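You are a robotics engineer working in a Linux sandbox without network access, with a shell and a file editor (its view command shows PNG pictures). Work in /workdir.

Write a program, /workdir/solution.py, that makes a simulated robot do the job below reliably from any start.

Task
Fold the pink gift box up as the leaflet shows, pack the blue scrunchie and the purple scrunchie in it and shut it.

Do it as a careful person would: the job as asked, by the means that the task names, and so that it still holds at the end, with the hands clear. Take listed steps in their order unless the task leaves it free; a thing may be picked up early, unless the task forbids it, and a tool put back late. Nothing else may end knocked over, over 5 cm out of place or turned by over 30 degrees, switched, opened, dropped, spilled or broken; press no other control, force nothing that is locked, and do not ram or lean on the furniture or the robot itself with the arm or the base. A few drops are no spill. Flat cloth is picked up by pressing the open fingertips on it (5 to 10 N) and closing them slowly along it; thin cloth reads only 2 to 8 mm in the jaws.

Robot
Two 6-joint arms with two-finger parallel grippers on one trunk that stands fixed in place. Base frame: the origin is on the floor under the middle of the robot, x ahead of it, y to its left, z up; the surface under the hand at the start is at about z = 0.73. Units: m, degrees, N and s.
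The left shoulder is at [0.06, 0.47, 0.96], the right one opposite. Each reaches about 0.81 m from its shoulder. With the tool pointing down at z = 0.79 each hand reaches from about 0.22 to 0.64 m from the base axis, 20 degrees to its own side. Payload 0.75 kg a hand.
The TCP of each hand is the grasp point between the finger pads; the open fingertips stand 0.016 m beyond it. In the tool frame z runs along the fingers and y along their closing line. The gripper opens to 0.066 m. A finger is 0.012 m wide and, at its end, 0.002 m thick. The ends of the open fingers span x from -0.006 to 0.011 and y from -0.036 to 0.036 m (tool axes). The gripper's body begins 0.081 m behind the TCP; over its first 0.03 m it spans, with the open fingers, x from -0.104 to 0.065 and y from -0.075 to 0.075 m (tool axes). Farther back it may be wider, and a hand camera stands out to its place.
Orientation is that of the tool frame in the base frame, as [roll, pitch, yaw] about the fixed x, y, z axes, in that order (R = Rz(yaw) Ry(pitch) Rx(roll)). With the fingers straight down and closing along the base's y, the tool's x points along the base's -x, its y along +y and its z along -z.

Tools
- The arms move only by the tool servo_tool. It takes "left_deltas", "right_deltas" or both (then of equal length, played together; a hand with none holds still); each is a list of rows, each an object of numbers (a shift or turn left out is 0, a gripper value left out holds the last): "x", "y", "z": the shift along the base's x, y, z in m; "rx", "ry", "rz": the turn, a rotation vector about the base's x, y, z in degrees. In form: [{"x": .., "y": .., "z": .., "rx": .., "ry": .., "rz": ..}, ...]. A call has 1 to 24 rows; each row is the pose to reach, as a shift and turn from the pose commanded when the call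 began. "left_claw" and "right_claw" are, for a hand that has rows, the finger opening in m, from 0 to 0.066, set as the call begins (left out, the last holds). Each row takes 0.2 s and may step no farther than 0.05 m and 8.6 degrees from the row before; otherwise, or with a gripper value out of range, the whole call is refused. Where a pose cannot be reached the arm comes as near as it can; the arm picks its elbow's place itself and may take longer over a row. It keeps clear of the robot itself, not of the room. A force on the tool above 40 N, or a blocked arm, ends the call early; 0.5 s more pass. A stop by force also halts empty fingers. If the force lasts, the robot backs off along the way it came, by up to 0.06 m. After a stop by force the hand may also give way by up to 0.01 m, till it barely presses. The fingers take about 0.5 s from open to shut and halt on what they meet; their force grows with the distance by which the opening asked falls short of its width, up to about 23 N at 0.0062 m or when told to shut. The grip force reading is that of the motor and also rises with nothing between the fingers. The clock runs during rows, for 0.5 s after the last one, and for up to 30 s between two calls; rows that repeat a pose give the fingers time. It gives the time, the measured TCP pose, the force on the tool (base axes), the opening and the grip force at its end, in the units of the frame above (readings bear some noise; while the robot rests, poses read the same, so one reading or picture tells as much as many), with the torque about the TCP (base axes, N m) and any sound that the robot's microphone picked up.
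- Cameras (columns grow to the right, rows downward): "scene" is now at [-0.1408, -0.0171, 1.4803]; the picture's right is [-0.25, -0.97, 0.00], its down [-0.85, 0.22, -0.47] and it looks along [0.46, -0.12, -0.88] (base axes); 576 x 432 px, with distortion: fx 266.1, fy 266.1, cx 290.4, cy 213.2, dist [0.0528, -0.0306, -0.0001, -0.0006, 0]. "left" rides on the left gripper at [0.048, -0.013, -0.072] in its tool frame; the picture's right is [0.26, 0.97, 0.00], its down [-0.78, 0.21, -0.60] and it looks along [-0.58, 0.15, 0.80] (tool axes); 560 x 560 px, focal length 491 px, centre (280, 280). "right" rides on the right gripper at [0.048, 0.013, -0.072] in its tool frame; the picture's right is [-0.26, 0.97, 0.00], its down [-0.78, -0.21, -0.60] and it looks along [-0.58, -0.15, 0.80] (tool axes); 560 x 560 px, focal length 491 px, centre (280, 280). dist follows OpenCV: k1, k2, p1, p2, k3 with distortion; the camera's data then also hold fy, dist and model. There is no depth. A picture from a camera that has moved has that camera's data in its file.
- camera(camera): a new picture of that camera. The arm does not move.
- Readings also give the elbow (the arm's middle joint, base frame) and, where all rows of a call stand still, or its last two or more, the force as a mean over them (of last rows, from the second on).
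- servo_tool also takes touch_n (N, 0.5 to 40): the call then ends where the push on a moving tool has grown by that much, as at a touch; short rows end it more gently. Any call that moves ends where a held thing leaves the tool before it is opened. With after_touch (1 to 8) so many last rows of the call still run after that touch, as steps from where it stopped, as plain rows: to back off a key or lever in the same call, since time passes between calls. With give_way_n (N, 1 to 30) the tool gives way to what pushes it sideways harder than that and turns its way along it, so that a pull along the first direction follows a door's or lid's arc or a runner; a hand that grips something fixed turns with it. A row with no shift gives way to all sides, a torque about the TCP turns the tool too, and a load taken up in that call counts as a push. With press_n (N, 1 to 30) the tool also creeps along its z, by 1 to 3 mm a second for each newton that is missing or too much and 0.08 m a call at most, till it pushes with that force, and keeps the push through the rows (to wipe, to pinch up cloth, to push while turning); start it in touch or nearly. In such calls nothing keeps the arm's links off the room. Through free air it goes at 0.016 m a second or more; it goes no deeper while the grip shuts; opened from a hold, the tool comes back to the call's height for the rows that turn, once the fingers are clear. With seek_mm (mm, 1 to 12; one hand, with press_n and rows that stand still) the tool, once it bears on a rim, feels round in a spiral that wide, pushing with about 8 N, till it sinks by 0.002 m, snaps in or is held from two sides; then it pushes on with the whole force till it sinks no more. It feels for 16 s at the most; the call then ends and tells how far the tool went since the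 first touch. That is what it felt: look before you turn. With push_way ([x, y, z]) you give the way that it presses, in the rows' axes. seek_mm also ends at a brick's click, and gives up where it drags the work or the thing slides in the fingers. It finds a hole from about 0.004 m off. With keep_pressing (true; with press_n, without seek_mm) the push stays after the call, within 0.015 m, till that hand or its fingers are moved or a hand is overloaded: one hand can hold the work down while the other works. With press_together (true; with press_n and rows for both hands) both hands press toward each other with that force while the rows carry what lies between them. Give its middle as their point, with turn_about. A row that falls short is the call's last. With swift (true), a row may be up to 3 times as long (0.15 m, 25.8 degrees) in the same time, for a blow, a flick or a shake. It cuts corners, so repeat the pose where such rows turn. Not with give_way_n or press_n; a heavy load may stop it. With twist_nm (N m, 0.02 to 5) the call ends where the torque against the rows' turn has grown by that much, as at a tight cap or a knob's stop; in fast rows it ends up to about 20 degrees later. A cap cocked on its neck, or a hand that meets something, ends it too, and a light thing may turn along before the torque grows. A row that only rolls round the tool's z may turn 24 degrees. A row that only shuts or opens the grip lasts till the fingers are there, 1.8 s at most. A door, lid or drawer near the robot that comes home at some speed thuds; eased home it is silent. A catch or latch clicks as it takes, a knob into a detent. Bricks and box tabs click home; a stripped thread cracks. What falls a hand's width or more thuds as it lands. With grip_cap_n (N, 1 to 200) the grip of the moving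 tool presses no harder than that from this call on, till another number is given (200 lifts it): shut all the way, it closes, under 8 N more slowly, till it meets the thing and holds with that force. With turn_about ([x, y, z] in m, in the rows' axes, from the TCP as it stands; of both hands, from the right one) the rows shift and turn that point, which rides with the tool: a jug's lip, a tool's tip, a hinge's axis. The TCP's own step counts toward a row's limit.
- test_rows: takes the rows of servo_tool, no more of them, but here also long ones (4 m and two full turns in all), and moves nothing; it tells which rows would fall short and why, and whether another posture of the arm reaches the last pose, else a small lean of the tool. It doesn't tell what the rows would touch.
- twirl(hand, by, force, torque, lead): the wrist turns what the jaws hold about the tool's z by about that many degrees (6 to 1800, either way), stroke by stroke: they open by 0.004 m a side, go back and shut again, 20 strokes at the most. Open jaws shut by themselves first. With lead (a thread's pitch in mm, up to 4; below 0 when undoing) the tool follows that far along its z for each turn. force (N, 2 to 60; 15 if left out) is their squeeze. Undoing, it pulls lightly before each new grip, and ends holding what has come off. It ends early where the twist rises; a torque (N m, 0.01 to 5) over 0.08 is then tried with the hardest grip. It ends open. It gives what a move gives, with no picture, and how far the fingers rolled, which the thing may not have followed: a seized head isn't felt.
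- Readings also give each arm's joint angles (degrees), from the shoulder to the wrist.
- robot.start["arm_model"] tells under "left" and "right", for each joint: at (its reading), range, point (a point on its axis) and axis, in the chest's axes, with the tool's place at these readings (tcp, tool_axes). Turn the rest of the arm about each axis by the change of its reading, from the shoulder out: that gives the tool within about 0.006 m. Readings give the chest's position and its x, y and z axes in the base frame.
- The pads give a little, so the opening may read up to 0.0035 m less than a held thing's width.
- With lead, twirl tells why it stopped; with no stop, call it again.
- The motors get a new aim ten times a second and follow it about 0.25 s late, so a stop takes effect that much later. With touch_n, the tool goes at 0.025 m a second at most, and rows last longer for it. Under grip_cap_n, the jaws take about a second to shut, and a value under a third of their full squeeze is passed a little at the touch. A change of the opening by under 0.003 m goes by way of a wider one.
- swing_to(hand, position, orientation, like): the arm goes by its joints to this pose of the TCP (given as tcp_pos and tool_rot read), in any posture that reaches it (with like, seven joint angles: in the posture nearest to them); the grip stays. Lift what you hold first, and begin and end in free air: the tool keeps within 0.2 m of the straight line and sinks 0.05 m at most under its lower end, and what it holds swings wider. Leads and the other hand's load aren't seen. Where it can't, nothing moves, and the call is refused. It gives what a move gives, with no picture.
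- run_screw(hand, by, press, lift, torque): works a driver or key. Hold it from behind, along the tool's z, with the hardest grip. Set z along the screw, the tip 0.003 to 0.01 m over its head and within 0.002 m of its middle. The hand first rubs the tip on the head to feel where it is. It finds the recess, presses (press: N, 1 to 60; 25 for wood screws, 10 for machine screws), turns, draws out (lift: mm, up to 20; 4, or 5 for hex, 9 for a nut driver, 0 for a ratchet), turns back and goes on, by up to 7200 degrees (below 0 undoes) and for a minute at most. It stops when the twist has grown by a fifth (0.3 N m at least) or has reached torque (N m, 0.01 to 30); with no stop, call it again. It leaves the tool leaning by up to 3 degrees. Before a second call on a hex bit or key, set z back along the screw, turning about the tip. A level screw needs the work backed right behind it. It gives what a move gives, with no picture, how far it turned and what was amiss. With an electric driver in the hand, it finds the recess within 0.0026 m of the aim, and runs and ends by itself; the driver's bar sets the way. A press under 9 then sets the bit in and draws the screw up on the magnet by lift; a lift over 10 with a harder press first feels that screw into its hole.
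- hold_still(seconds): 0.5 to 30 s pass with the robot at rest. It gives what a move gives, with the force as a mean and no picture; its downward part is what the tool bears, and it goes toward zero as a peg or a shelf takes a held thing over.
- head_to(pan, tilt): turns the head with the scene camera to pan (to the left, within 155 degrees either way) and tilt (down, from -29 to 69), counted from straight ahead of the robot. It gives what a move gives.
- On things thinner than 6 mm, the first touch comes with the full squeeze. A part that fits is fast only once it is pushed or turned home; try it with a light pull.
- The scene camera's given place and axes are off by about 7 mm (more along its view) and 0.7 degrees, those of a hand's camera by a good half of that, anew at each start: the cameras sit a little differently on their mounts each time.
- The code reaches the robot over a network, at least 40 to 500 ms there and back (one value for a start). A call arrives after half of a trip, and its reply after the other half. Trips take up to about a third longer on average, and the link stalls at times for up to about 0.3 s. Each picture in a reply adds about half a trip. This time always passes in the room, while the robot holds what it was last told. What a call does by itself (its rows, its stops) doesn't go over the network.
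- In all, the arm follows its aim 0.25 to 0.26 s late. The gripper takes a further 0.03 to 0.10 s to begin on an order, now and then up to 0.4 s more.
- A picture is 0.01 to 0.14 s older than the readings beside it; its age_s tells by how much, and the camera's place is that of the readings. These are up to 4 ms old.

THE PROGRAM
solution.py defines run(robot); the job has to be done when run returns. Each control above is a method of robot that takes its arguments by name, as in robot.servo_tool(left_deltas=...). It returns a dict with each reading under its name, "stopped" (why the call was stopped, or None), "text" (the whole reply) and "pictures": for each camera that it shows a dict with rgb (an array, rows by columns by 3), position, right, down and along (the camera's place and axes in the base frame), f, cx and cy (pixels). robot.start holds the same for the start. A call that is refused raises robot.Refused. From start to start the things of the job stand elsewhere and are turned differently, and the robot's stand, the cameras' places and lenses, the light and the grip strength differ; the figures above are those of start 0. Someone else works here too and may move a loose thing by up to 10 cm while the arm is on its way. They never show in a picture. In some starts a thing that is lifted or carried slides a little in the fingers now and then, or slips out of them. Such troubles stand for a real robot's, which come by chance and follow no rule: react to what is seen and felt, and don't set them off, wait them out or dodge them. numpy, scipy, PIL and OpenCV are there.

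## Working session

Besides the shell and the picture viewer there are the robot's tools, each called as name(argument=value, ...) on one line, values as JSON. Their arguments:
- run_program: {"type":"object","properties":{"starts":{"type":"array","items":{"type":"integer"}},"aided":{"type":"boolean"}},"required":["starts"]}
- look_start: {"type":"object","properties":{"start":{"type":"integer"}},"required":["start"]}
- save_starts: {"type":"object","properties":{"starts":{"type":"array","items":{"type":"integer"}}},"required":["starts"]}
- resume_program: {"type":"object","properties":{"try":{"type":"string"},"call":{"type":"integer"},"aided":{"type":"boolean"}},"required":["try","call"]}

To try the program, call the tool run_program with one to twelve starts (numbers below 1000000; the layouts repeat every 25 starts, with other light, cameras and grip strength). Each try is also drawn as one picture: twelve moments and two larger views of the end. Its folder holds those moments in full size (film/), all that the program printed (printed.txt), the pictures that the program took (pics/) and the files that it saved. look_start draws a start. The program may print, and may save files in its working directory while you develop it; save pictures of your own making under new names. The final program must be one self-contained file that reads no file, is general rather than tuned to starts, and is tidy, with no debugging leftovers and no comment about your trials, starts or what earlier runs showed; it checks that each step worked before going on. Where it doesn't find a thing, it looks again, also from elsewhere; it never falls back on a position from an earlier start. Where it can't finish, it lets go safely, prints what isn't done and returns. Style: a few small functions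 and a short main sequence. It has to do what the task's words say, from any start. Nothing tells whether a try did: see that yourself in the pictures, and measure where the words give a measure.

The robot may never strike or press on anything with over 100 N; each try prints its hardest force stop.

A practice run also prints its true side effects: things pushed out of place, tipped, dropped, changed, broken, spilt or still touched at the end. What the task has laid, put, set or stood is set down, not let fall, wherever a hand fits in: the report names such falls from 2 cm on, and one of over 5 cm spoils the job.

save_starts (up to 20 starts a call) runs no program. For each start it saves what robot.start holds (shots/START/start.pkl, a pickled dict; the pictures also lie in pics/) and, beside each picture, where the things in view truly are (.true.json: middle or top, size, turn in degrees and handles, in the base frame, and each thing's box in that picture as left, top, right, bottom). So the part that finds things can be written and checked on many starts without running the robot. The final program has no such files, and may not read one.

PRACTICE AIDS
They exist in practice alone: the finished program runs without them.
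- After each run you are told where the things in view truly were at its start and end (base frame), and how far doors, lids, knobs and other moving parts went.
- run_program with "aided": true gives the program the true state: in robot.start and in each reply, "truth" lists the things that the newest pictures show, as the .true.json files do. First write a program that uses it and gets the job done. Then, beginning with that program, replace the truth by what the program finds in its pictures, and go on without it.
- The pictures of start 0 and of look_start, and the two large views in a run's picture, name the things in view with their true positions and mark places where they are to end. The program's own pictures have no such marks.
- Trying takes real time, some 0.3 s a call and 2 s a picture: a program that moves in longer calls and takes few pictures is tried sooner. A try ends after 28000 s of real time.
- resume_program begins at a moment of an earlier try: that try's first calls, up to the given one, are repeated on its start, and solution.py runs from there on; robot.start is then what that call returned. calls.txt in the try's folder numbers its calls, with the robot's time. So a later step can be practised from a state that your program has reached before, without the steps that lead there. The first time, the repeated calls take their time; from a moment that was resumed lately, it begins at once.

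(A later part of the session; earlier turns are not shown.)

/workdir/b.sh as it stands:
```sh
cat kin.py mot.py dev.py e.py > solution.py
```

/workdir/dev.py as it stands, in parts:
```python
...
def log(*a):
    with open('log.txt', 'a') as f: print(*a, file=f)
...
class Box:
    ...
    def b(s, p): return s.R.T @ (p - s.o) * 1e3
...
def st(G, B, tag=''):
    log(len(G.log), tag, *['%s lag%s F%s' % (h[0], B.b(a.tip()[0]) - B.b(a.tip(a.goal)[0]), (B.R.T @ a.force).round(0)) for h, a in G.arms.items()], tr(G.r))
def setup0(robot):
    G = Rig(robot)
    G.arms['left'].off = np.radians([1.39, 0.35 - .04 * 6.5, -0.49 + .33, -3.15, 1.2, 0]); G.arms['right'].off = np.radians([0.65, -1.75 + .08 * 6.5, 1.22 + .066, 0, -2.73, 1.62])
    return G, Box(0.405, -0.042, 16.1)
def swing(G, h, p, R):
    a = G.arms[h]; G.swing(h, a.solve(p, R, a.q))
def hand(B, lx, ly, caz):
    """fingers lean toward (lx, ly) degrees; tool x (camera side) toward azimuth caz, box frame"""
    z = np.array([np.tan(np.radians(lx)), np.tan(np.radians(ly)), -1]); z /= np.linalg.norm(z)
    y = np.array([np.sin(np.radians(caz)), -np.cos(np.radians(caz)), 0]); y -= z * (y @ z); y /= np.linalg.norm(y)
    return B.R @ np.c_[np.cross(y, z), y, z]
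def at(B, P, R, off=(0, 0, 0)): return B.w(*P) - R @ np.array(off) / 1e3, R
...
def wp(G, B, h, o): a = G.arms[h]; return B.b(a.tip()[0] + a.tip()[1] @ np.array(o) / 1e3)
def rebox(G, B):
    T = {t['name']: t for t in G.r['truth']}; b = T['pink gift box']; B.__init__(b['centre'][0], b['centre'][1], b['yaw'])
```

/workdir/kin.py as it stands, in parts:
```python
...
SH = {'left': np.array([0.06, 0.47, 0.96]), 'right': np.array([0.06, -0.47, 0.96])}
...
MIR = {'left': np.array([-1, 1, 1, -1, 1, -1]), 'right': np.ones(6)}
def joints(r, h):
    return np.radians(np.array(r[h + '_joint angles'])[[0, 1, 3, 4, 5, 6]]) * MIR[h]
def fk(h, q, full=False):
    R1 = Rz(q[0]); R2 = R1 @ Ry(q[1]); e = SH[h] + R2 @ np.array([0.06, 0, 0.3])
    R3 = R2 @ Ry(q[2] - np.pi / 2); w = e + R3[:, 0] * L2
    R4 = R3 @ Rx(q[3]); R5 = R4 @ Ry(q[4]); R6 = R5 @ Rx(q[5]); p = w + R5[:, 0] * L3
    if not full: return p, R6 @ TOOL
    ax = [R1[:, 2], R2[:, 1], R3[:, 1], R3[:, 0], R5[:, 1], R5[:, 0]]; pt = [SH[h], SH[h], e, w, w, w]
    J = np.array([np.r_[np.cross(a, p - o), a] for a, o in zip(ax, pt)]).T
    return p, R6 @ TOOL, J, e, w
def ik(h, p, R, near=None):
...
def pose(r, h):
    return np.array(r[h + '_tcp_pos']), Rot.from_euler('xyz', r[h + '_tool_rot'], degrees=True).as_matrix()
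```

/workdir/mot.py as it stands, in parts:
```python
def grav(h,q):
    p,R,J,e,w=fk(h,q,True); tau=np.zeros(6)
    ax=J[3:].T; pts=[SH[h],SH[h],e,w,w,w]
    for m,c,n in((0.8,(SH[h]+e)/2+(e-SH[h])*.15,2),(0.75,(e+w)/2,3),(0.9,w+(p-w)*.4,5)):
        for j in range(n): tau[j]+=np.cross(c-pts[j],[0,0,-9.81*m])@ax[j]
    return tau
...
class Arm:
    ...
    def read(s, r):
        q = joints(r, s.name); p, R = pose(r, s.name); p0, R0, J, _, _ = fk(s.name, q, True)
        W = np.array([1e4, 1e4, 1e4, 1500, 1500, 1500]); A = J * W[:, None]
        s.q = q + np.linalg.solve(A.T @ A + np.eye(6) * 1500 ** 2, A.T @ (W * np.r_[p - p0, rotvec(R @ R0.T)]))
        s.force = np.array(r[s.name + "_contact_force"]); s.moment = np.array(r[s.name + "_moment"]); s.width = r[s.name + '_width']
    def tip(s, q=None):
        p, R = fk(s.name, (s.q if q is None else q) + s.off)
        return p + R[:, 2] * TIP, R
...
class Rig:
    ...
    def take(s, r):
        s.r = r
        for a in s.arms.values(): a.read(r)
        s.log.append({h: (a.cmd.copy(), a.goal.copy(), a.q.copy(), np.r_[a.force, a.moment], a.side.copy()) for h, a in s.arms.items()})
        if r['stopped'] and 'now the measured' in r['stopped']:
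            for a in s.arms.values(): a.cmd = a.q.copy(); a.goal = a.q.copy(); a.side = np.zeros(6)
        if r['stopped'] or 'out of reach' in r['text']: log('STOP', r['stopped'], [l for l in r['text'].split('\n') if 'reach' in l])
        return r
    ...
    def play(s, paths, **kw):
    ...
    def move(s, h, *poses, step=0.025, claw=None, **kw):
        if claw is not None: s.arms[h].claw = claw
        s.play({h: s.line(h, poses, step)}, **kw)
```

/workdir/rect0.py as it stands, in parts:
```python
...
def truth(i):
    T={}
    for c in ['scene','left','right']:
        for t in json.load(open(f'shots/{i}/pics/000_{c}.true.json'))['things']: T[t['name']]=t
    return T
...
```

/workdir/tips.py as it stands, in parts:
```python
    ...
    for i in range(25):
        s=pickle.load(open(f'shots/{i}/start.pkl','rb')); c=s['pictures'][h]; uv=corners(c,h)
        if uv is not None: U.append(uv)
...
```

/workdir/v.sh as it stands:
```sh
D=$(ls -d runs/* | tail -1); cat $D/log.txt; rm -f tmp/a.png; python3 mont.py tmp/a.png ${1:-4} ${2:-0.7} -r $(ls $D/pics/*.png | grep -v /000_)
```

View /workdir/start0/pics/000_scene.png

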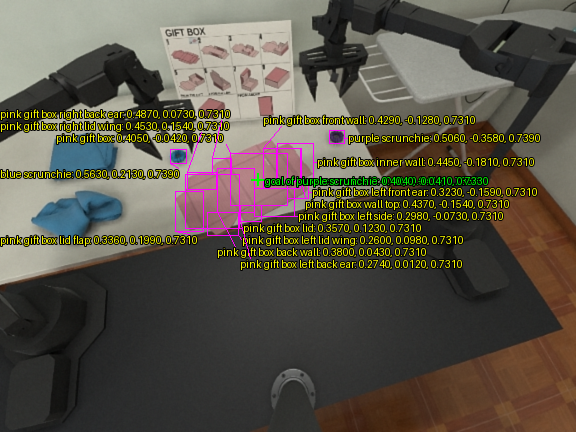

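```bash
cd /workdir && python3 -c "
import json
T=json.load(open('shots/0/pics/000_scene.true.json'))
T=T if isinstance(T,list) else T.get('things',T)
for t in T: print(t)
"; ls pics tmp runs/010 runs/010/pics; cat runs/010/log.txt; cat runs/010/printed.txt | head -30
```

```text
{'name': 'pink gift box', 'centre': [0.405, -0.042, 0.731], 'size': [0.173, 0.128, 0.003], 'yaw': 16.0, 'tilt': 0, 'foot_top_z': [0.73, 0.733], 'box': [230, 153, 287, 205]}
{'name': 'blue scrunchie', 'centre': [0.563, 0.213, 0.739], 'size': [0.057, 0.057, 0.019], 'yaw': -127.0, 'tilt': 0, 'foot_top_z': [0.73, 0.749], 'box': [170, 149, 186, 163]}
{'name': 'pink gift box inside', 'top': [0.404, -0.041, 0.733], 'size': [0.146, 0.091], 'yaw': 16.0}
{'name': 'purple scrunchie', 'centre': [0.506, -0.358, 0.739], 'size': [0.057, 0.057, 0.019], 'yaw': -65.0, 'tilt': 0, 'foot_top_z': [0.73, 0.749], 'box': [329, 130, 344, 143]}
{'name': 'pink gift box lid', 'centre': [0.357, 0.123, 0.731], 'moves': 'turns', 'axis': [0.96, 0.28, 0.0], 'pivot': [0.374, 0.066, 0.731], 'now': -0.0, 'shut_open': [90.0, 0.0], 'box': [185, 174, 239, 228]}
{'name': 'pink gift box lid flap', 'centre': [0.336, 0.199, 0.731], 'handles': [[0.332, 0.212, 0.731]], 'moves': 'turns', 'axis': [0.96, 0.28, 0.0], 'pivot': [0.341, 0.18, 0.731], 'now': 0.0, 'shut_open': [90.0, 0.0], 'box': [175, 191, 203, 231]}
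{'name': 'pink gift box left lid wing', 'centre': [0.26, 0.098, 0.731], 'handles': [[0.243, 0.105, 0.731]], 'moves': 'turns', 'axis': [-0.28, 0.96, 0.0], 'pivot': [0.279, 0.101, 0.731], 'now': 0.0, 'shut_open': [90.0, 0.0], 'box': [207, 212, 238, 235]}
{'name': 'pink gift box back wall', 'centre': [0.38, 0.043, 0.731], 'moves': 'turns', 'axis': [0.96, 0.28, 0.0], 'pivot': [0.387, 0.019, 0.731], 'now': -0.0, 'shut_open': [90.0, 0.0], 'box': [217, 168, 254, 212]}
{'name': 'pink gift box inner wall', 'centre': [0.445, -0.181, 0.731], 'handles': [[0.449, -0.196, 0.731]], 'moves': 'turns', 'axis': [-0.96, -0.28, 0.0], 'pivot': [0.438, -0.158, 0.731], 'now': -0.0, 'shut_open': [90.0, 0.0], 'box': [277, 143, 313, 180]}
{'name': 'pink gift box right lid wing', 'centre': [0.453, 0.154, 0.731], 'handles': [[0.464, 0.169, 0.731]], 'moves': 'turns', 'axis': [0.28, -0.96, 0.0], 'pivot': [0.436, 0.146, 0.731], 'now': 0.0, 'shut_open': [90.0, 0.0], 'box': [187, 172, 216, 189]}
{'name': 'pink gift box wall top', 'centre': [0.437, -0.154, 0.731], 'moves': 'turns', 'axis': [-0.96, -0.28, 0.0], 'pivot': [0.436, -0.151, 0.731], 'now': -0.0, 'shut_open': [90.0, 0.0], 'box': [276, 148, 301, 180]}
{'name': 'pink gift box left back ear', 'centre': [0.274, 0.012, 0.731], 'handles': [[0.278, 0.035, 0.731]], 'moves': 'turns', 'axis': [0.96, 0.28, 0.0], 'pivot': [0.281, -0.015, 0.731], 'now': 0.0, 'shut_open': [90.0, 0.0], 'box': [240, 205, 261, 221]}
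{'name': 'pink gift box left front ear', 'centre': [0.323, -0.159, 0.731], 'handles': [[0.339, -0.178, 0.731]], 'moves': 'turns', 'axis': [-0.96, -0.28, 0.0], 'pivot': [0.314, -0.131, 0.731], 'now': -0.0, 'shut_open': [90.0, 0.0], 'box': [287, 181, 308, 198]}
{'name': 'pink gift box front wall', 'centre': [0.429, -0.128, 0.731], 'moves': 'turns', 'axis': [-0.96, -0.28, 0.0], 'pivot': [0.423, -0.104, 0.731], 'now': -0.0, 'shut_open': [90.0, 0.0], 'box': [263, 148, 300, 188]}
{'name': 'pink gift box right back ear', 'centre': [0.487, 0.073, 0.731], 'handles': [[0.477, 0.092, 0.731]], 'moves': 'turns', 'axis': [0.96, 0.28, 0.0], 'pivot': [0.496, 0.047, 0.731], 'now': 0.0, 'shut_open': [90.0, 0.0], 'box': [212, 158, 231, 174]}
{'name': 'pink gift box left side', 'centre': [0.298, -0.073, 0.731], 'moves': 'turns', 'axis': [-0.28, 0.96, 0.0], 'pivot': [0.322, -0.066, 0.731], 'now': -0.0, 'shut_open': [90.0, 0.0], 'box': [254, 188, 294, 216]}
pics:

tmp:
a.png
b.png
m0.png
m18.png
m9.png
obs0.pkl
x0.npyls: cannot access 'runs/010': No such file or directory
ls: cannot access 'runs/010/pics': No such file or directory
cat: runs/010/log.txt: No such file or directory
cat: runs/010/printed.txt: No such file or directory
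```

```bash
cd /workdir && ls runs; D=$(ls -d runs/* | tail -1); ls $D $D/pics; cat $D/log.txt; cat $D/printed.txt | head -30; cat mont.py
```

```text
003_start0
004_start0
005_start0
005_start12
005_start5
006_start0
007_start0
008_start0
009_start0
010_start0
runs/010_start0:
calls.txt
film
film.png
log.pkl
log.txt
pics
printed.txt
solution.py

runs/010_start0/pics:
000_left.json
000_left.png
000_right.json
000_right.png
000_scene.json
000_scene.png
003_scene.json
003_scene.png
011_left.json
011_left.png
020_right.json
020_right.png
027_right.json
027_right.png
033_right.json
033_right.png
038_right.json
038_right.png
039_scene.json
039_scene.png
4 hold [36.3 35.2 -0.4] l lag[ 1.3  0.2 -0.4] F[-5.  9.  5.] r lag[-0.8  0.3 -1. ] F[ 2. -0.  3.] box [0.405, -0.042, 0.731] 16.0 t0 
5 hold [36.8 34.6 -1.9] l lag[ 1.8 -0.4  1.2] F[-5. 12.  4.] r lag[-1.1  0.2 -1.3] F[2. 0. 3.] box [0.405, -0.043, 0.731] 16.0 t0 
6 hold [37.2 33.7 -2.2] l lag[ 2.3 -1.3  3.9] F[-5. 10.  6.] r lag[-1.1  0.1 -1.5] F[2. 0. 2.] box [0.406, -0.043, 0.731] 16.0 t0 
7 hold [37.7 32.6 -2.2] l lag[ 2.7 -2.3  6.9] F[-5. 12.  8.] r lag[-1.2  0.1 -1.6] F[1. 1. 2.] box [0.406, -0.044, 0.731] 16.0 t0 
8 hold [37.8 31.6 -2.4] l lag[ 2.8 -3.3  9.7] F[-4. 10. 10.] r lag[-1.4  0.  -1.8] F[1. 0. 2.] box [0.407, -0.045, 0.731] 16.0 t0 
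   touch 6.5 7.3 [-3.4 -5.5  4.8]
   touch 5.0 5.5 [-4.1 -5.4  3.9]
   touch 3.5 3.6 [-4.7 -5.4  4.9]
   touch 2.0 3.1 [-4.1 -4.7  4.6]
   touch 0.5 3.1 [-6.4 -9.1 11.6]
16 push [-138.1  -19.3    3.9] l lag[ 3.5 -4.5  9.6] F[-3.  7. 10.] r lag[1.8 0.6 1.3] F[-0.  1. -4.] box [0.408, -0.046, 0.731] 16.0 t0 
17 push [-136.2  -19.6    3.2] l lag[ 3.6 -4.5  9.6] F[-2.  7. 10.] r lag[0.8 0.2 0.4] F[-9. -6.  6.] box [0.408, -0.046, 0.731] 16.0 t0 
18 push [-136.1  -19.5    3.1] l lag[ 3.7 -4.6  9.6] F[-4.  6.  9.] r lag[-2.   0.6  0.2] F[-13.  -7.  10.] box [0.408, -0.046, 0.731] 16.0 t0 
19 push [-135.2  -18.9    3.1] l lag[ 3.7 -4.6  9.5] F[-5.  6. 10.] r lag[-4.1  1.2  0.1] F[-14.  -7.  10.] box [0.408, -0.046, 0.731] 16.0 t0 
20 push [-133.4  -18.5    3. ] l lag[ 4.1 -4.5  9.8] F[-2.  6.  9.] r lag[-5.4  1.7 -0.2] F[-15.  -7.  11.] box [0.408, -0.046, 0.731] 16.0 t0 
21 arc 3 [-133.3  -19.7    3.1] l lag[ 4.3 -4.5  9.8] F[-2.  8.  9.] r lag[-4.7  0.3 -3. ] F[-1.  1. -6.] box [0.409, -0.046, 0.731] 16.0 t0 
22 arc 6 [-132.2  -18.8    5.5] l lag[ 4.9 -5.  10.1] F[-4.  8.  9.] r lag[-3.8  1.2 -2.7] F[ 1.  2. -6.] box [0.41, -0.046, 0.731] 16.0 t0 
23 arc 10 [-128.8  -20.5   10.4] l lag[ 4.9 -5.  10.1] F[-4.  9.  7.] r lag[-0.9 -0.7 -0.7] F[-2.  1. -6.] box [0.41, -0.046, 0.731] 16.0 t0 
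24 arc 15 [-126.4  -19.9   15. ] l lag[ 4.9 -5.  10.1] F[-3.  9.  8.] r lag[ 0.7 -0.1  0.3] F[-3. -0. -6.] box [0.41, -0.046, 0.731] 16.0 t0 
25 arc 20 [-124.8  -20.1   19.5] l lag[ 4.9 -5.  10.1] F[-3.  8.  8.] r lag[ 1.2 -0.2  1.1] F[-2.  0. -7.] box [0.41, -0.046, 0.731] 16.0 t0 
26 arc 30 [-123.1  -20.3   26.2] l lag[ 5.  -5.2 10. ] F[-4.  7.  9.] r lag[-0.3 -0.4  0.7] F[-2. -1. -5.] box [0.41, -0.046, 0.731] 16.0 t0 
27 arc 45 [-116.2  -19.8   34.7] l lag[ 5.  -5.2 10. ] F[-4.  9. 10.] r lag[ 0.   0.1 -0.2] F[-2. -1. -5.] box [0.41, -0.046, 0.731] 16.0 t0 
28 arc 60 [-107.9  -20.    42.1] l lag[ 4.9 -5.2 10. ] F[-4.  8.  9.] r lag[-0.3 -0.3 -0. ] F[-1. -1. -6.] box [0.41, -0.046, 0.731] 16.0 t0 
29 back l lag[ 5.  -5.2 10. ] F[-4.  8.  9.] r lag[-0.3  0.8  0.3] F[ 9.  4. -5.] box [0.41, -0.046, 0.731] 16.0 t0 
30 wait l lag[ 5.  -5.6 10. ] F[-2.  6.  9.] r lag[-1.3  0.4  0.4] F[ 5.  3. -4.] box [0.41, -0.047, 0.731] 16.0 t0 
import sys, numpy as np
from PIL import Image, ImageDraw
def mont(files, out, cols=3, rot=False, scale=1.0):
    ims=[Image.open(f).convert('RGB') for f in files]
    if rot: ims=[i.rotate(180) if 'scene' not in f and 'film' not in f else i for i,f in zip(ims,files)]
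    ims=[i.resize((int(i.width*scale),int(i.height*scale)),Image.LANCZOS) for i in ims]
    w=max(i.width for i in ims); h=max(i.height for i in ims)
    rows=(len(ims)+cols-1)//cols
    M=Image.new('RGB',(w*min(cols,len(ims)),h*rows))
    for k,(i,f) in enumerate(zip(ims,files)):
        ImageDraw.Draw(i).text((4,4),f.split('/')[-1],fill=(255,255,0))
        M.paste(i,(k%cols*w,k//cols*h))
    M.save(out)
if __name__=='__main__':
    a=sys.argv[1:]
    rot='-r' in a; a=[x for x in a if x!='-r']
    mont(a[3:],a[0],int(a[1]),rot,float(a[2]))
```

View /workdir/tmp/a.png

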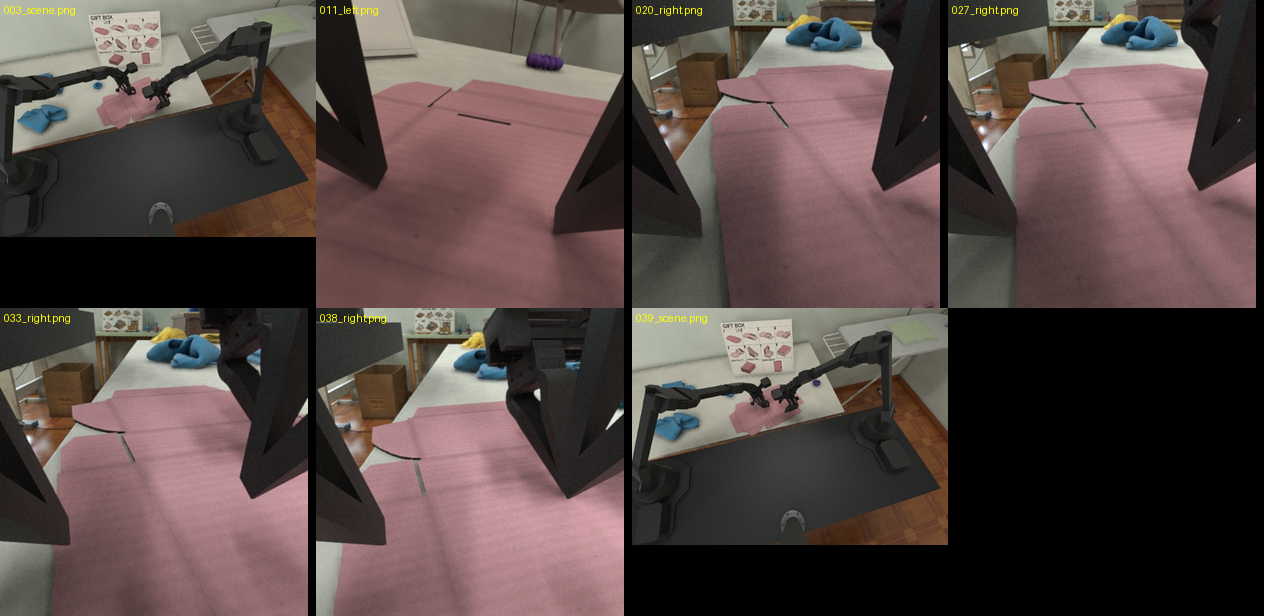

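```bash
cd /workdir && cat > an4.py <<'E'
import pickle,glob,numpy as np
exec(open('kin.py').read()); exec(open('mot.py').read())
np.set_printoptions(precision=3,suppress=True,linewidth=200)
D=[];T=[];G=[]
for f in sorted(glob.glob('runs/*/log.pkl')):
    L=pickle.load(open(f,'rb'))
    try:
        for e in L:
            for h,v in e.items():
                cmd,goal,q,w,side=v
                J=fk(h,q,True)[2]; D.append(cmd-q); T.append(J.T@w); G.append(grav(h,q))
    except Exception as ex: print(f,ex)
D,T,G=map(np.array,(D,T,G)); print(D.shape)
for j in range(6):
    A=np.c_[T[:,j],G[:,j],np.ones(len(D))]
    k=np.abs(D[:,j])<.2
    c=np.linalg.lstsq(A[k],D[k,j],rcond=None)[0]; r=A[k]@c-D[k,j]
    print(j,'kp',-1/c[0],'g',np.degrees(c[1]),'c',np.degrees(c[2]),'res',np.degrees(r.std()),'sd',np.degrees(D[k,j].std()), 'tau sd',T[k,j].std())
E
python3 an4.py
```

```text
runs/004_start0/log.pkl 'tuple' object has no attribute 'items'
runs/005_start0/log.pkl matmul: Input operand 1 has a mismatch in its core dimension 0, with gufunc signature (n?,k),(k,m?)->(n?,m?) (size 3 is different from 6)
runs/005_start12/log.pkl matmul: Input operand 1 has a mismatch in its core dimension 0, with gufunc signature (n?,k),(k,m?)->(n?,m?) (size 3 is different from 6)
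runs/005_start5/log.pkl matmul: Input operand 1 has a mismatch in its core dimension 0, with gufunc signature (n?,k),(k,m?)->(n?,m?) (size 3 is different from 6)
(127, 6)Traceback (most recent call last):
  File "/workdir/an4.py", line 15, in <module>
    A=np.c_[T[:,j],G[:,j],np.ones(len(D))]
      ~~~~~^^^^^^^^^^^^^^^^^^^^^^^^^^^^^^^
    res = self.concatenate(tuple(objs), axis=axis)
ValueError: all the input array dimensions except for the concatenation axis must match exactly, but along dimension 0, the array at index 0 has size 124 and the array at index 2 has size 127
```

```bash
cd /workdir && sed -i 's/D.append(cmd-q); T.append(J.T@w);/T.append(J.T@w); D.append(cmd-q);/' an4.py && python3 an4.py; cat runs/010_start0/calls.txt | head -20
```

```text
runs/004_start0/log.pkl 'tuple' object has no attribute 'items'
runs/005_start0/log.pkl matmul: Input operand 1 has a mismatch in its core dimension 0, with gufunc signature (n?,k),(k,m?)->(n?,m?) (size 3 is different from 6)
runs/005_start12/log.pkl matmul: Input operand 1 has a mismatch in its core dimension 0, with gufunc signature (n?,k),(k,m?)->(n?,m?) (size 3 is different from 6)
runs/005_start5/log.pkl matmul: Input operand 1 has a mismatch in its core dimension 0, with gufunc signature (n?,k),(k,m?)->(n?,m?) (size 3 is different from 6)
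(124, 6)
0 kp 333.1576539789888 g 0.0 c -0.03627283737903985 res 0.08868229172202116 sd 0.1380033217023832 tau sd 0.6148302272538333
1 kp 142.97289437945108 g -0.10116438586455437 c -0.15442906611400933 res 0.4240566597353204 sd 0.8363003914511784 tau sd 1.9464454531699384
2 kp 334.26406172260397 g -0.018832493367071466 c -0.11850630066871155 res 0.17919132922536277 sd 0.3411304215419739 tau sd 1.7101568084720737
3 kp -490.486769563949 g -3.054474286714988 c 0.014734015945079988 res 0.3702644918955015 sd 0.47840276793994024 tau sd 0.14851460597022964
4 kp 625.2872061705835 g -0.509607491008101 c -0.09900085533509885 res 0.24556638832515404 sd 0.26515342406723763 tau sd 0.8821615165247992
5 kp -10.136463723774261 g 0.0 c -0.026491492706839204 res 0.48739058323129425 sd 0.551668739541602 tau sd 0.04572099945350835
1 1.9 s swing_to
2 4.3 s swing_to
3 4.4 s camera
4 5.4 s servo_tool
5 6.2 s servo_tool
6 7.0 s servo_tool
7 7.9 s servo_tool
8 8.7 s servo_tool
9 9.5 s servo_tool
10 9.7 s camera
11 10.7 s servo_tool
12 11.9 s servo_tool
13 12.7 s servo_tool
14 13.5 s servo_tool
15 14.3 s servo_tool
16 15.1 s servo_tool
17 16.0 s servo_tool
18 16.1 s camera
19 17.1 s servo_tool
20 18.0 s servo_tool
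```

```bash
cd /workdir && cat > e.py <<'E'
def run(robot):
    G, B = setup0(robot); rng = np.random.default_rng(0); rec = []
    for h, P, R in (('right', (-60, -230), hand(B, 10, 20, -90)), ('left', (190, 150), hand(B, 15, -10, 90))):
        a = G.arms[h]; o = (2.5, 0, 0); a.claw = 0.0
        swing(G, h, *at(B, (*P, 40), R, o)); G.move(h, at(B, (*P, 8), R, o)); G.move(h, at(B, (*P, 0), R, o))
        q0 = a.goal.copy(); J = fk(h, q0, True)[2]; Kp = np.array([300, 265, 227, 20, 37, 10.])
        for k in range(36):
            fz = (5, 10, 15, 20)[k % 4] if k > 3 else 5 * k; F = np.r_[rng.uniform(-.35, .35, 2) * fz * (k > 3), -fz, 0, 0, 0]
            q = q0 + J.T @ F / Kp; G.play({h: [q] * 3})
            rec.append((h, F, a.cmd.copy(), a.goal.copy(), a.q.copy(), np.r_[a.force, a.moment]))
            log(h, F[:3], a.force, a.moment * 100, B.b(a.tip()[0]), np.degrees(a.q - q0).round(2) * 10, G.r['stopped'])
        G.play({h: [q0]}); G.move(h, at(B, (*P, 100), R, o))
    pickle.dump(rec, open('rec.pkl', 'wb'))
E
sh b.sh
```

```text
(no output)
```

run_program(starts=[0], aided=true)

```text
start 0: the program crashed; ended at 59 s after 49 calls; force stops 1, the hardest at 41 N; side effects: none; picture: runs/011_start0/film.png
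truly, at the start (base frame, m): pink gift box middle [0.405, -0.042, 0.731], turned 16.0 degrees; blue scrunchie middle [0.563, 0.213, 0.739], turned -127.0 degrees; pink gift box inside top [0.404, -0.041, 0.733], turned 16.0 degrees; purple scrunchie middle [0.506, -0.358, 0.739], turned -65.0 degrees; pink gift box lid middle [0.357, 0.123, 0.731], turned to -0.0 degrees (shut 90.0, open 0.0); pink gift box lid flap middle [0.336, 0.199, 0.731], turned to 0.0 degrees (shut 90.0, open 0.0); pink gift box left lid wing middle [0.26, 0.098, 0.731], turned to 0.0 degrees (shut 90.0, open 0.0); pink gift box back wall middle [0.38, 0.043, 0.731], turned to -0.0 degrees (shut 90.0, open 0.0); pink gift box inner wall middle [0.445, -0.181, 0.731], turned to -0.0 degrees (shut 90.0, open 0.0); pink gift box right lid wing middle [0.453, 0.154, 0.731], turned to 0.0 degrees (shut 90.0, open 0.0); pink gift box wall top middle [0.437, -0.154, 0.731], turned to -0.0 degrees (shut 90.0, open 0.0); pink gift box left back ear middle [0.274, 0.012, 0.731], turned to 0.0 degrees (shut 90.0, open 0.0); pink gift box left front ear middle [0.323, -0.159, 0.731], turned to -0.0 degrees (shut 90.0, open 0.0); pink gift box front wall middle [0.429, -0.128, 0.731], turned to -0.0 degrees (shut 90.0, open 0.0); pink gift box right back ear middle [0.487, 0.073, 0.731], turned to 0.0 degrees (shut 90.0, open 0.0); pink gift box left side middle [0.298, -0.073, 0.731], turned to -0.0 degrees (shut 90.0, open 0.0)
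truly, at the end (base frame, m): pink gift box middle [0.405, -0.042, 0.731], turned 16.0 degrees; blue scrunchie middle [0.563, 0.213, 0.739], turned -127.0 degrees; pink gift box inside top [0.404, -0.041, 0.733], turned 16.0 degrees; purple scrunchie middle [0.506, -0.358, 0.739], turned -65.0 degrees; pink gift box right lid wing middle [0.453, 0.154, 0.731], turned to 0.0 degrees (shut 90.0, open 0.0); pink gift box right back ear middle [0.487, 0.073, 0.731], turned to 0.0 degrees (shut 90.0, open 0.0); pink gift box inner wall middle [0.445, -0.181, 0.731], turned to -0.0 degrees (shut 90.0, open 0.0); pink gift box right side middle [0.512, -0.012, 0.731], turned to -0.0 degrees (shut 90.0, open 0.0); pink gift box wall top middle [0.437, -0.154, 0.731], turned to -0.0 degrees (shut 90.0, open 0.0); pink gift box lid middle [0.357, 0.123, 0.731], turned to -0.0 degrees (shut 90.0, open 0.0); pink gift box back wall middle [0.38, 0.043, 0.731], turned to -0.0 degrees (shut 90.0, open 0.0); pink gift box left front ear middle [0.323, -0.159, 0.731], turned to -0.0 degrees (shut 90.0, open 0.0); pink gift box front wall middle [0.429, -0.128, 0.731], turned to -0.0 degrees (shut 90.0, open 0.0); pink gift box lid flap middle [0.336, 0.199, 0.731], turned to 0.0 degrees (shut 90.0, open 0.0); pink gift box right front ear middle [0.536, -0.098, 0.731], turned to -0.0 degrees (shut 90.0, open 0.0); pink gift box left side middle [0.298, -0.073, 0.731], turned to -0.0 degrees (shut 90.0, open 0.0)
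truly, parts that move: pink gift box lid turns from 90 (shut) to 0 (open) degrees: -0 at the start, -0 to -0 on the way, -0 at the end; pink gift box lid flap turns from 90 (shut) to 0 (open) degrees: 0 at the start, 0 to 0 on the way, 0 at the end; pink gift box left lid wing turns from 90 (shut) to 0 (open) degrees: 0 at the start, 0 to 0 on the way, 0 at the end; pink gift box back wall turns from 90 (shut) to 0 (open) degrees: -0 at the start, -0 to -0 on the way, -0 at the end; pink gift box inner wall turns from 90 (shut) to 0 (open) degrees: -0 at the start, -0 to -0 on the way, -0 at the end; pink gift box right lid wing turns from 90 (shut) to 0 (open) degrees: 0 at the start, 0 to 0 on the way, 0 at the end; pink gift box wall top turns from 90 (shut) to 0 (open) degrees: -0 at the start, -0 to -0 on the way, -0 at the end; pink gift box left back ear turns from 90 (shut) to 0 (open) degrees: 0 at the start, 0 to 0 on the way, 0 at the end
Traceback (most recent call last):
  File "solution.py", line 162, in run
    q = q0 + J.T @ F / Kp; G.play({h: [q] * 3})
                           ~~~~~~^^^^^^^^^^^^^^
  File "solution.py", line 98, in play
    s.take(s.robot.servo_tool(**args, **kw))
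           ~~~~~~~~~~~~~~~~~~^^^^^^^^^^^^^^
Refused: row 1 steps farther than a row can; nothing moved
```

```bash
cd /workdir && cat runs/011_start0/log.txt
```

```text
right [ 0. -0.  0.] [-19.5  -8.8  22.8] [-37. -12. -24.] [ -61.7 -228.6    4.9] [-4.2 -7.   2.8 -1.4  9.   2. ] None
right [-0. -0. -5.] [-5.2 -4.1 24.8] [-4. 28. -2.] [ -61.9 -228.8    4.9] [-2.9 -7.8  3.3 -6.1  7.   6.5] None
right [  0.   0. -10.] [-4.3 -4.  30.6] [-17.  27.   1.] [ -61.8 -228.9    5. ] [-2.5 -8.4  4.4 -4.8  5.   2.6] None
right [  0.   0. -15.] [-4.4 -1.9 34.3] [-6. 21.  0.] [ -62.  -228.9    4.9] [ -0.3  -9.4   5.3 -10.1   1.4   6.2] None
right [ 0.2  1.5 -5. ] [-4.6 -2.6  0.8] [10. 23. 13.] [ -58.  -227.9    6.4] [-1.  -8.6  0.9 -1.3  2.2 -3.8] None
right [  2.2  -3.5 -10. ] [-6.5  4.2 24.4] [10. 16.  5.] [ -56.5 -229.7    5. ] [  0.7  -7.2   0.1 -10.2  -5.9   1.5] None
right [  3.8  -4.9 -15. ] [-4.6  5.7 29.5] [15. 30.  4.] [ -56.4 -229.7    4.8] [  2.5  -7.5   0.  -15.8  -8.4   4.7] None
right [  3.2  -4.5 -20. ] [-6.   6.1 35.5] [10. 16.  4.] [ -56.6 -229.7    4.8] [  4.5  -8.8   1.9 -18.3 -13.1   5.4] None
right [ 1.3  0.1 -5. ] [-3.8 -1.  -2.4] [ -6. -24. -15.] [ -55.9 -228.1    5.5] [ 1.7 -7.7  1.8  1.8 -8.2 -5.7] None
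right [ -1.4  -0.5 -10. ] [ 8.2  2.3 15.2] [12. -3. 14.] [ -58.1 -228.3    5.2] [ 1.4 -8.1  2.1 -6.3 -3.9 -2.7] None
right [ -5.   -3.9 -15. ] [16.2  8.6 20.6] [ 25. -14.  21.] [ -58.4 -228.4    5.4] [  2.5  -9.    2.4 -11.3  -4.8  -8.8] None
STOP stopped in row 3 (right hand): the force on the tool passed its limit at 41 N (the readings are from after the stop); the commanded pose is now the measured one []
right [  2.4   2.1 -20. ] [ 1.8  0.5 -0.2] [ -3. -18. -11.] [ -54.7 -229.2    6.1] [ 2.  -8.6 -0.3 -7.8 -9.2 -6.5] stopped in row 3 (right hand): the force on the tool passed its limit at 41 N (the readings are from after the stop); the commanded pose is now the measured one
right [ 0.4 -0.4 -5. ] [2.1 1.3 6.4] [-15. -27.  -2.] [ -57.1 -228.5    5.1] [-0.  -6.9  1.2 -0.1 -3.8  0.3] None
right [  3.5   3.4 -10. ] [-11.4  -7.4  16.4] [-25.  12.   1.] [ -55.7 -228.9    5.3] [-1.7 -6.  -0.2  4.8 -3.2 -0.9] None
right [  1.9   1.6 -15. ] [ 4.2  0.6 20.2] [ 3. 19.  4.] [ -56.7 -228.7    5.1] [ 0.8 -7.5  1.8 -1.2 -6.7  4.4] None
right [  2.6  -1.6 -20. ] [ 3.7  5.2 25.7] [ 8. 17. -1.] [ -57.  -228.7    5. ] [ 2.5 -8.2  2.6 -5.8 -9.2  2.6] None
right [-1.3  0.8 -5. ] [-4.1 -1.6 -3.3] [-10. -25. -12.] [ -60.  -225.6    5.7] [ 1.8 -7.8  1.8 -1.4  4.1  3.1] None
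right [  0.2  -1.3 -10. ] [-0.7  1.8 18.3] [ 9. 21.  5.] [ -59.4 -226.6    5.2] [ 2.5 -8.1  2.9 -3.1 -1.3  2.3] None
right [ -0.1   4.1 -15. ] [ 5.  -1.6 16.8] [-24. -24.  -6.] [ -59.6 -226.5    5.3] [ 1.6 -8.4  4.   1.7 -1.  -1.7] None
right [  6.1  -2.  -20. ] [-18.4   0.   31.2] [ 2. 52. -4.] [ -58.4 -226.7    4.8] [ 5.7 -8.5  3.3 -8.3 -8.6  8.1] None
right [ 0.3 -0.6 -5. ] [-2.2 -1.1 -4.7] [ -9. -25. -12.] [ -59.8 -226.4    5. ] [ 3.2 -7.9  2.5 -6.3 -0.9  5.5] None
right [  0.7  -1.1 -10. ] [ 0.5  1.5 15.4] [2. 8. 3.] [ -60.1 -227.5    5.1] [ 2.  -9.1  4.8 -4.4 -3.  -0. ] None
right [ -1.1   4.1 -15. ] [ 7.9 -1.8 14.6] [-13. -12.   5.] [ -60.6 -227.5    5.3] [-0.3 -9.   5.7  3.  -0.1 -5.7] None
right [ -3.8   1.7 -20. ] [12.2  6.1 17.8] [ 20. -13.  13.] [ -61.2 -227.7    5.5] [ 0.7 -9.8  5.2 -5.5  0.8 -3. ] None
right [-1.5  1.2 -5. ] [-2.1 -1.2 -5. ] [ -7. -26. -13.] [ -60.8 -226.2    5.4] [ 1.5 -8.7  4.2 -0.5  2.   3.2] None
right [  2.   -1.8 -10. ] [-10.4  -1.6  16.7] [ 6. 34.  4.] [ -59.5 -227.5    5. ] [ 2.2 -8.7  4.1 -4.1 -3.8  2.3] None
right [  4.   -4.6 -15. ] [-10.    3.9  25.6] [11. 39. -2.] [ -59.5 -227.6    4.9] [  4.5  -9.3   4.  -12.3  -6.2   9.3] None
right [ -2.3  -4.9 -20. ] [ 8.5  9.2 20.9] [ 13. -22.   4.] [ -61.2 -227.6    5.1] [  4.8 -10.4   4.9 -18.1  -3.8  -1.6] None
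right [-0.2  1.  -5. ] [ 0.9  1.3 -4.7] [-15. -25.  -6.] [ -59.9 -224.6    5.8] [ 5.  -9.6  4.9  1.9 -2.6  2.3] None
right [ -1.9  -3.1 -10. ] [ 4.2  7.6 13.3] [ 11. -18.   3.] [ -62.3 -225.9    5.1] [  3.9 -10.4   7.6  -3.1  -1.9  -3.8] None
right [ -1.   -3.2 -15. ] [ 1.2  6.8 23.3] [20. 12. 15.] [ -62.3 -226.1    4.9] [  5.4 -10.7   7.7  -8.1  -4.3  -0.6] None
right [ -5.7   1.1 -20. ] [12.5  4.5 16.9] [ -8. -59. -10.] [ -63.3 -226.1    5.6] [  3.9 -11.5   7.6  -9.    0.7  -3.5] None
right [-0.7  0.6 -5. ] [-0.2 -0.1 -3.5] [ 4. 25. 14.] [ -61.2 -226.5    5.5] [ 1.8 -9.6  5.3 -2.1  0.8  3.4] None
right [ -2.1   3.1 -10. ] [ 0.1 -2.4 15.2] [-16. -38. -10.] [ -61.9 -225.7    5.3] [ 1.8 -9.   5.6  1.   2.8  0.6] None
right [ -1.4  -4.1 -15. ] [ 1.7  6.8 26.7] [13. 24.  6.] [ -61.8 -225.7    5. ] [ 3.6 -9.3  5.8 -3.3 -0.3 -5.7] None
right [  1.8   6.  -20. ] [-12.2  -7.1  25.5] [-24.  10.   7.] [ -60.7 -226.1    5.1] [ 3.1 -8.9  5.4 -0.5 -2.1 -1.7] None
left [-0.  0.  0.] [-8.1  7.   3.5] [10. 14.  1.] [190.4 148.8  -1. ] [ 0.4  1.9 -1.3  2.3  2.1 -0.3] None
left [-0. -0. -5.] [11.9 -8.7  8.3] [22.  8.  3.] [189.5 149.9  -2.7] [ 0.6  2.5  1.1  1.8  1.2 -1.6] None
left [  0.   0. -10.] [ 4.6 -2.7 10.7] [-17. -35. -11.] [189.  150.1  -2.8] [ 1.1  2.6  0.4 -1.8  3.4  2.7] None
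left [  0.  -0. -15.] [ 9.6 -6.8 12.1] [-20. -35. -15.] [188.7 150.6  -2.9] [ 1.2  2.6  0.1 -2.2  5.4  1.6] None
```

```bash
cd /workdir && cat > e.py <<'E'
def squeeze(G, B, h, sx, Y, ly, cap, over, Xi=-73.5, tag=''):
    a = G.arms[h]; caz = -90 if ly > 0 else 90; sy = 1 if ly > 0 else -1
    fin = lambda w: (7.5, sy * sx * w / 2, 0)
    R = hand(B, -sx * 2.7, ly, caz); Xi = -sx * Xi
    a.claw = 0.066
    G.move(h, at(B, (Xi, Y, 25), R, fin(66))); rebox(G, B)
    G.move(h, at(B, (Xi, Y, 12), R, fin(66))); z = 12; prev = 99
    while True:
        z -= 2; G.move(h, at(B, (Xi, Y, z), R, fin(66))); zm = wp(G, B, h, fin(66))[2]; st(G, B, 'down %s' % wp(G, B, h, fin(66)))
        if zm - z > over: break
    robot = G.robot; robot.camera(camera=h)
    a.claw = 0.0; G.play({h: [a.goal] * 6}, grip_cap_n=cap); st(G, B, 'shut w=%.1f g=%.1f' % (a.width * 1e3, G.r[h + '_grip_force']))
    robot.camera(camera=h)
    for phi in (0, 4, 8, 12, 16, 20):
        R = hand(B, sx * phi, ly, caz); G.move(h, at(B, (Xi, Y, z), R, fin(max(a.width * 1e3, 30)))); st(G, B, 'phi %d w=%.1f g=%.1f %s' % (phi, a.width * 1e3, G.r[h + '_grip_force'], wp(G, B, h, fin(a.width * 1e3))))
        if phi in (8, 20): robot.camera(camera=h)
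    a.claw = 0.066; G.play({h: [a.goal] * 3}); st(G, B, 'open')
    G.move(h, at(B, (Xi, Y, 70), R, fin(66))); G.take(robot.camera(camera='scene')); st(G, B, 'up')
    G.take(robot.hold_still(seconds=5)); st(G, B, 'wait')
def run(robot):
    G, B = setup0(robot)
    swing(G, 'right', *at(B, (-105, -20, 60), hand(B, 0, 20, -90))); G.take(robot.camera(camera='scene'))
    squeeze(G, B, 'right', -1, -20, 20, 6, 4.5)
E
sh b.sh
```

```text
(no output)
```

run_program(starts=[0], aided=true)

```text
start 0: the program crashed; ended at 2 s after 2 calls; force stops 0; side effects: none; picture: runs/012_start0/film.png
truly, at the start (base frame, m): pink gift box middle [0.405, -0.042, 0.731], turned 16.0 degrees; blue scrunchie middle [0.563, 0.213, 0.739], turned -127.0 degrees; pink gift box inside top [0.404, -0.041, 0.733], turned 16.0 degrees; purple scrunchie middle [0.506, -0.358, 0.739], turned -65.0 degrees; pink gift box lid middle [0.357, 0.123, 0.731], turned to -0.0 degrees (shut 90.0, open 0.0); pink gift box lid flap middle [0.336, 0.199, 0.731], turned to 0.0 degrees (shut 90.0, open 0.0); pink gift box left lid wing middle [0.26, 0.098, 0.731], turned to 0.0 degrees (shut 90.0, open 0.0); pink gift box back wall middle [0.38, 0.043, 0.731], turned to -0.0 degrees (shut 90.0, open 0.0); pink gift box inner wall middle [0.445, -0.181, 0.731], turned to -0.0 degrees (shut 90.0, open 0.0); pink gift box right lid wing middle [0.453, 0.154, 0.731], turned to 0.0 degrees (shut 90.0, open 0.0); pink gift box wall top middle [0.437, -0.154, 0.731], turned to -0.0 degrees (shut 90.0, open 0.0); pink gift box left back ear middle [0.274, 0.012, 0.731], turned to 0.0 degrees (shut 90.0, open 0.0); pink gift box left front ear middle [0.323, -0.159, 0.731],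 turned to -0.0 degrees (shut 90.0, open 0.0); pink gift box front wall middle [0.429, -0.128, 0.731], turned to -0.0 degrees (shut 90.0, open 0.0); pink gift box right back ear middle [0.487, 0.073, 0.731], turned to 0.0 degrees (shut 90.0, open 0.0); pink gift box left side middle [0.298, -0.073, 0.731], turned to -0.0 degrees (shut 90.0, open 0.0)
truly, at the end (base frame, m): pink gift box middle [0.405, -0.042, 0.731], turned 16.0 degrees; blue scrunchie middle [0.563, 0.213, 0.739], turned -127.0 degrees; pink gift box inside top [0.404, -0.041, 0.733], turned 16.0 degrees; purple scrunchie middle [0.506, -0.358, 0.739], turned -65.0 degrees; pink gift box left side middle [0.298, -0.073, 0.731], turned to -0.0 degrees (shut 90.0, open 0.0); pink gift box left front ear middle [0.323, -0.159, 0.731], turned to -0.0 degrees (shut 90.0, open 0.0); pink gift box left back ear middle [0.274, 0.012, 0.731], turned to 0.0 degrees (shut 90.0, open 0.0); pink gift box front wall middle [0.429, -0.128, 0.731], turned to -0.0 degrees (shut 90.0, open 0.0); pink gift box back wall middle [0.38, 0.043, 0.731], turned to -0.0 degrees (shut 90.0, open 0.0); pink gift box inner wall middle [0.445, -0.181, 0.731], turned to -0.0 degrees (shut 90.0, open 0.0); pink gift box left lid wing middle [0.26, 0.098, 0.731], turned to 0.0 degrees (shut 90.0, open 0.0); pink gift box right side middle [0.512, -0.012, 0.731], turned to -0.0 degrees (shut 90.0, open 0.0); pink gift box lid middle [0.357, 0.123, 0.731], turned to -0.0 degrees (shut 90.0, open 0.0); pink gift box right front ear middle [0.536, -0.098, 0.731], turned to -0.0 degrees (shut 90.0, open 0.0); pink gift box right back ear middle [0.487, 0.073, 0.731], turned to 0.0 degrees (shut 90.0, open 0.0); pink gift box lid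 flap middle [0.336, 0.199, 0.731], turned to 0.0 degrees (shut 90.0, open 0.0)
truly, parts that move: pink gift box lid turns from 90 (shut) to 0 (open) degrees: -0 at the start, -0 to -0 on the way, -0 at the end; pink gift box lid flap turns from 90 (shut) to 0 (open) degrees: 0 at the start, 0 to 0 on the way, 0 at the end; pink gift box left lid wing turns from 90 (shut) to 0 (open) degrees: 0 at the start, 0 to 0 on the way, 0 at the end; pink gift box back wall turns from 90 (shut) to 0 (open) degrees: -0 at the start, -0 to -0 on the way, -0 at the end; pink gift box inner wall turns from 90 (shut) to 0 (open) degrees: -0 at the start, -0 to -0 on the way, -0 at the end; pink gift box right lid wing turns from 90 (shut) to 0 (open) degrees: 0 at the start, 0 to 0 on the way, 0 at the end; pink gift box wall top turns from 90 (shut) to 0 (open) degrees: -0 at the start, -0 to -0 on the way, -0 at the end; pink gift box left back ear turns from 90 (shut) to 0 (open) degrees: 0 at the start, 0 to 0 on the way, 0 at the end
Traceback (most recent call last):
  File "solution.py", line 175, in run
    swing(G, 'right', *at(B, (-105, -20, 60), hand(B, 0, 20, -90))); G.take(robot.camera(camera='scene'))
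                                                                     ~~~~~~^^^^^^^^^^^^^^^^^^^^^^^^^^^^^^
  File "solution.py", line 78, in take
    for a in s.arms.values(): a.read(r)
                              ~~~~~~^^^
  File "solution.py", line 54, in read
    q = joints(r, s.name); p, R = pose(r, s.name); p0, R0, J, _, _ = fk(s.name, q, True)
  File "solution.py", line 11, in joints
    return np.radians(np.array(r[h + '_joint angles'])[[0, 1, 3, 4, 5, 6]]) * MIR[h]
                               ~^^^^^^^^^^^^^^^^^^^^^
KeyError: 'left_joint angles'
```

```bash
cd /workdir && sh v.sh
```

```text
cat: runs/012_start0/log.txt: No such file or directory
```

View /workdir/tmp/a.png

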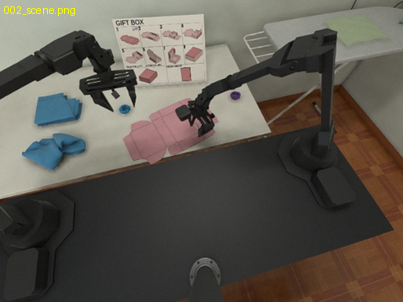

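```bash
cd /workdir && python3 - <<'E'
s=open('mot.py').read()
s=s.replace("        s.r = r\n        for a in s.arms.values(): a.read(r)\n","        s.r = r\n        if 'left_width' not in r: return r\n        for a in s.arms.values(): a.read(r)\n")
open('mot.py','w').write(s)
E
cat > mock.py <<'E'
import sys, pickle, json, os, numpy as np, runpy
exec(open('kin.py').read())
class Mock:
    class Refused(Exception): pass
    def __init__(s, k=0):
        s.start = pickle.load(open('shots/%d/start.pkl' % k, 'rb')); s.truth = json.load(open('shots/%d/pics/000_scene.true.json' % k))
        if not isinstance(s.truth, list): s.truth = s.truth['things']
        s.start['truth'] = s.truth; s.P = {h: pose(s.start, h) for h in SH}; s.q = {h: joints(s.start, h) for h in SH}; s.w = {h: .066 for h in SH}; s.n = 0
    def reply(s):
        s.n += 1; r = dict(stopped=None, text='', truth=s.truth, pictures={}, t=s.n)
        if s.n > 3000: raise SystemExit('too many calls')
        for h in SH:
            p, R = s.P[h]; p = p.copy(); p[2] += max(0, 0.732 - (p + R[:, 2] * .019)[2])
            q = ik(h, p, R, s.q[h])
            if q is None: print('MOCK out of reach', h, p); q = s.q[h]
            s.q[h] = q
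            r.update({h + '_tcp_pos': p.tolist(), h + '_tool_rot': Rot.from_matrix(R).as_euler('xyz', degrees=True).tolist(), h + '_contact_force': [0, 0, 0], h + '_moment': [0, 0, 0], h + '_width': s.w[h], h + '_grip_force': 0., h + '_joint angles': np.insert(np.degrees(q * MIR[h]), 2, 0).tolist()})
        return r
    def servo_tool(s, **k):
        for h in SH:
            if h + '_deltas' not in k: continue
            rows = k[h + '_deltas']; assert 1 <= len(rows) <= 24; p0, R0 = s.P[h]; pp, Rp = p0, R0
            if h + '_claw' in k: assert 0 <= k[h + '_claw'] <= .066; s.w[h] = k[h + '_claw']
            for i, r in enumerate(rows):
                p = p0 + [r.get(c, 0) for c in 'xyz']; R = Rot.from_rotvec([r.get(c, 0) for c in ('rx', 'ry', 'rz')], degrees=True).as_matrix() @ R0
                if np.linalg.norm(p - pp) > .05 or Rot.from_matrix(R @ Rp.T).magnitude() > np.radians(8.6): raise s.Refused('row %d too long' % i)
                q = ik(h, p, R, s.q[h])
                if q is None: print('MOCK row out of reach', h, p)
                else:
                    if abs(q[4]) < .25 or q[4] > 2.2 or abs(q[5]) > 3.1 or abs(q[3]) > 3.1: print('MOCK wrist', s.n, h, np.degrees(q).round())
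                    s.q[h] = q
                pp, Rp = p, R
            s.P[h] = pp, Rp
        return s.reply()
    def swing_to(s, hand, position, orientation, like=None):
        s.P[hand] = np.array(position), Rot.from_euler('xyz', orientation, degrees=True).as_matrix()
        if like: s.q[hand] = np.radians(np.array(like)[[0, 1, 3, 4, 5, 6]]) * MIR[hand]
        return s.reply()
    def hold_still(s, seconds): return s.reply()
    def head_to(s, pan, tilt): return s.reply()
    def camera(s, camera): return dict(stopped=None, text='', truth=s.truth, pictures={camera: s.start['pictures'][camera]})
src = os.path.abspath('solution.py'); m = Mock(int(sys.argv[1]) if len(sys.argv) > 1 else 0); os.makedirs('tmp/mock', exist_ok=True); os.chdir('tmp/mock')
if os.path.exists('log.txt'): os.remove('log.txt')
runpy.run_path(src)['run'](m); print('mock ok', m.n, 'calls')
E
echo 'cat kin.py mot.py dev.py e.py > solution.py; python3 mock.py' > b.sh; sh b.sh
```

```text
mock ok 19 calls
```

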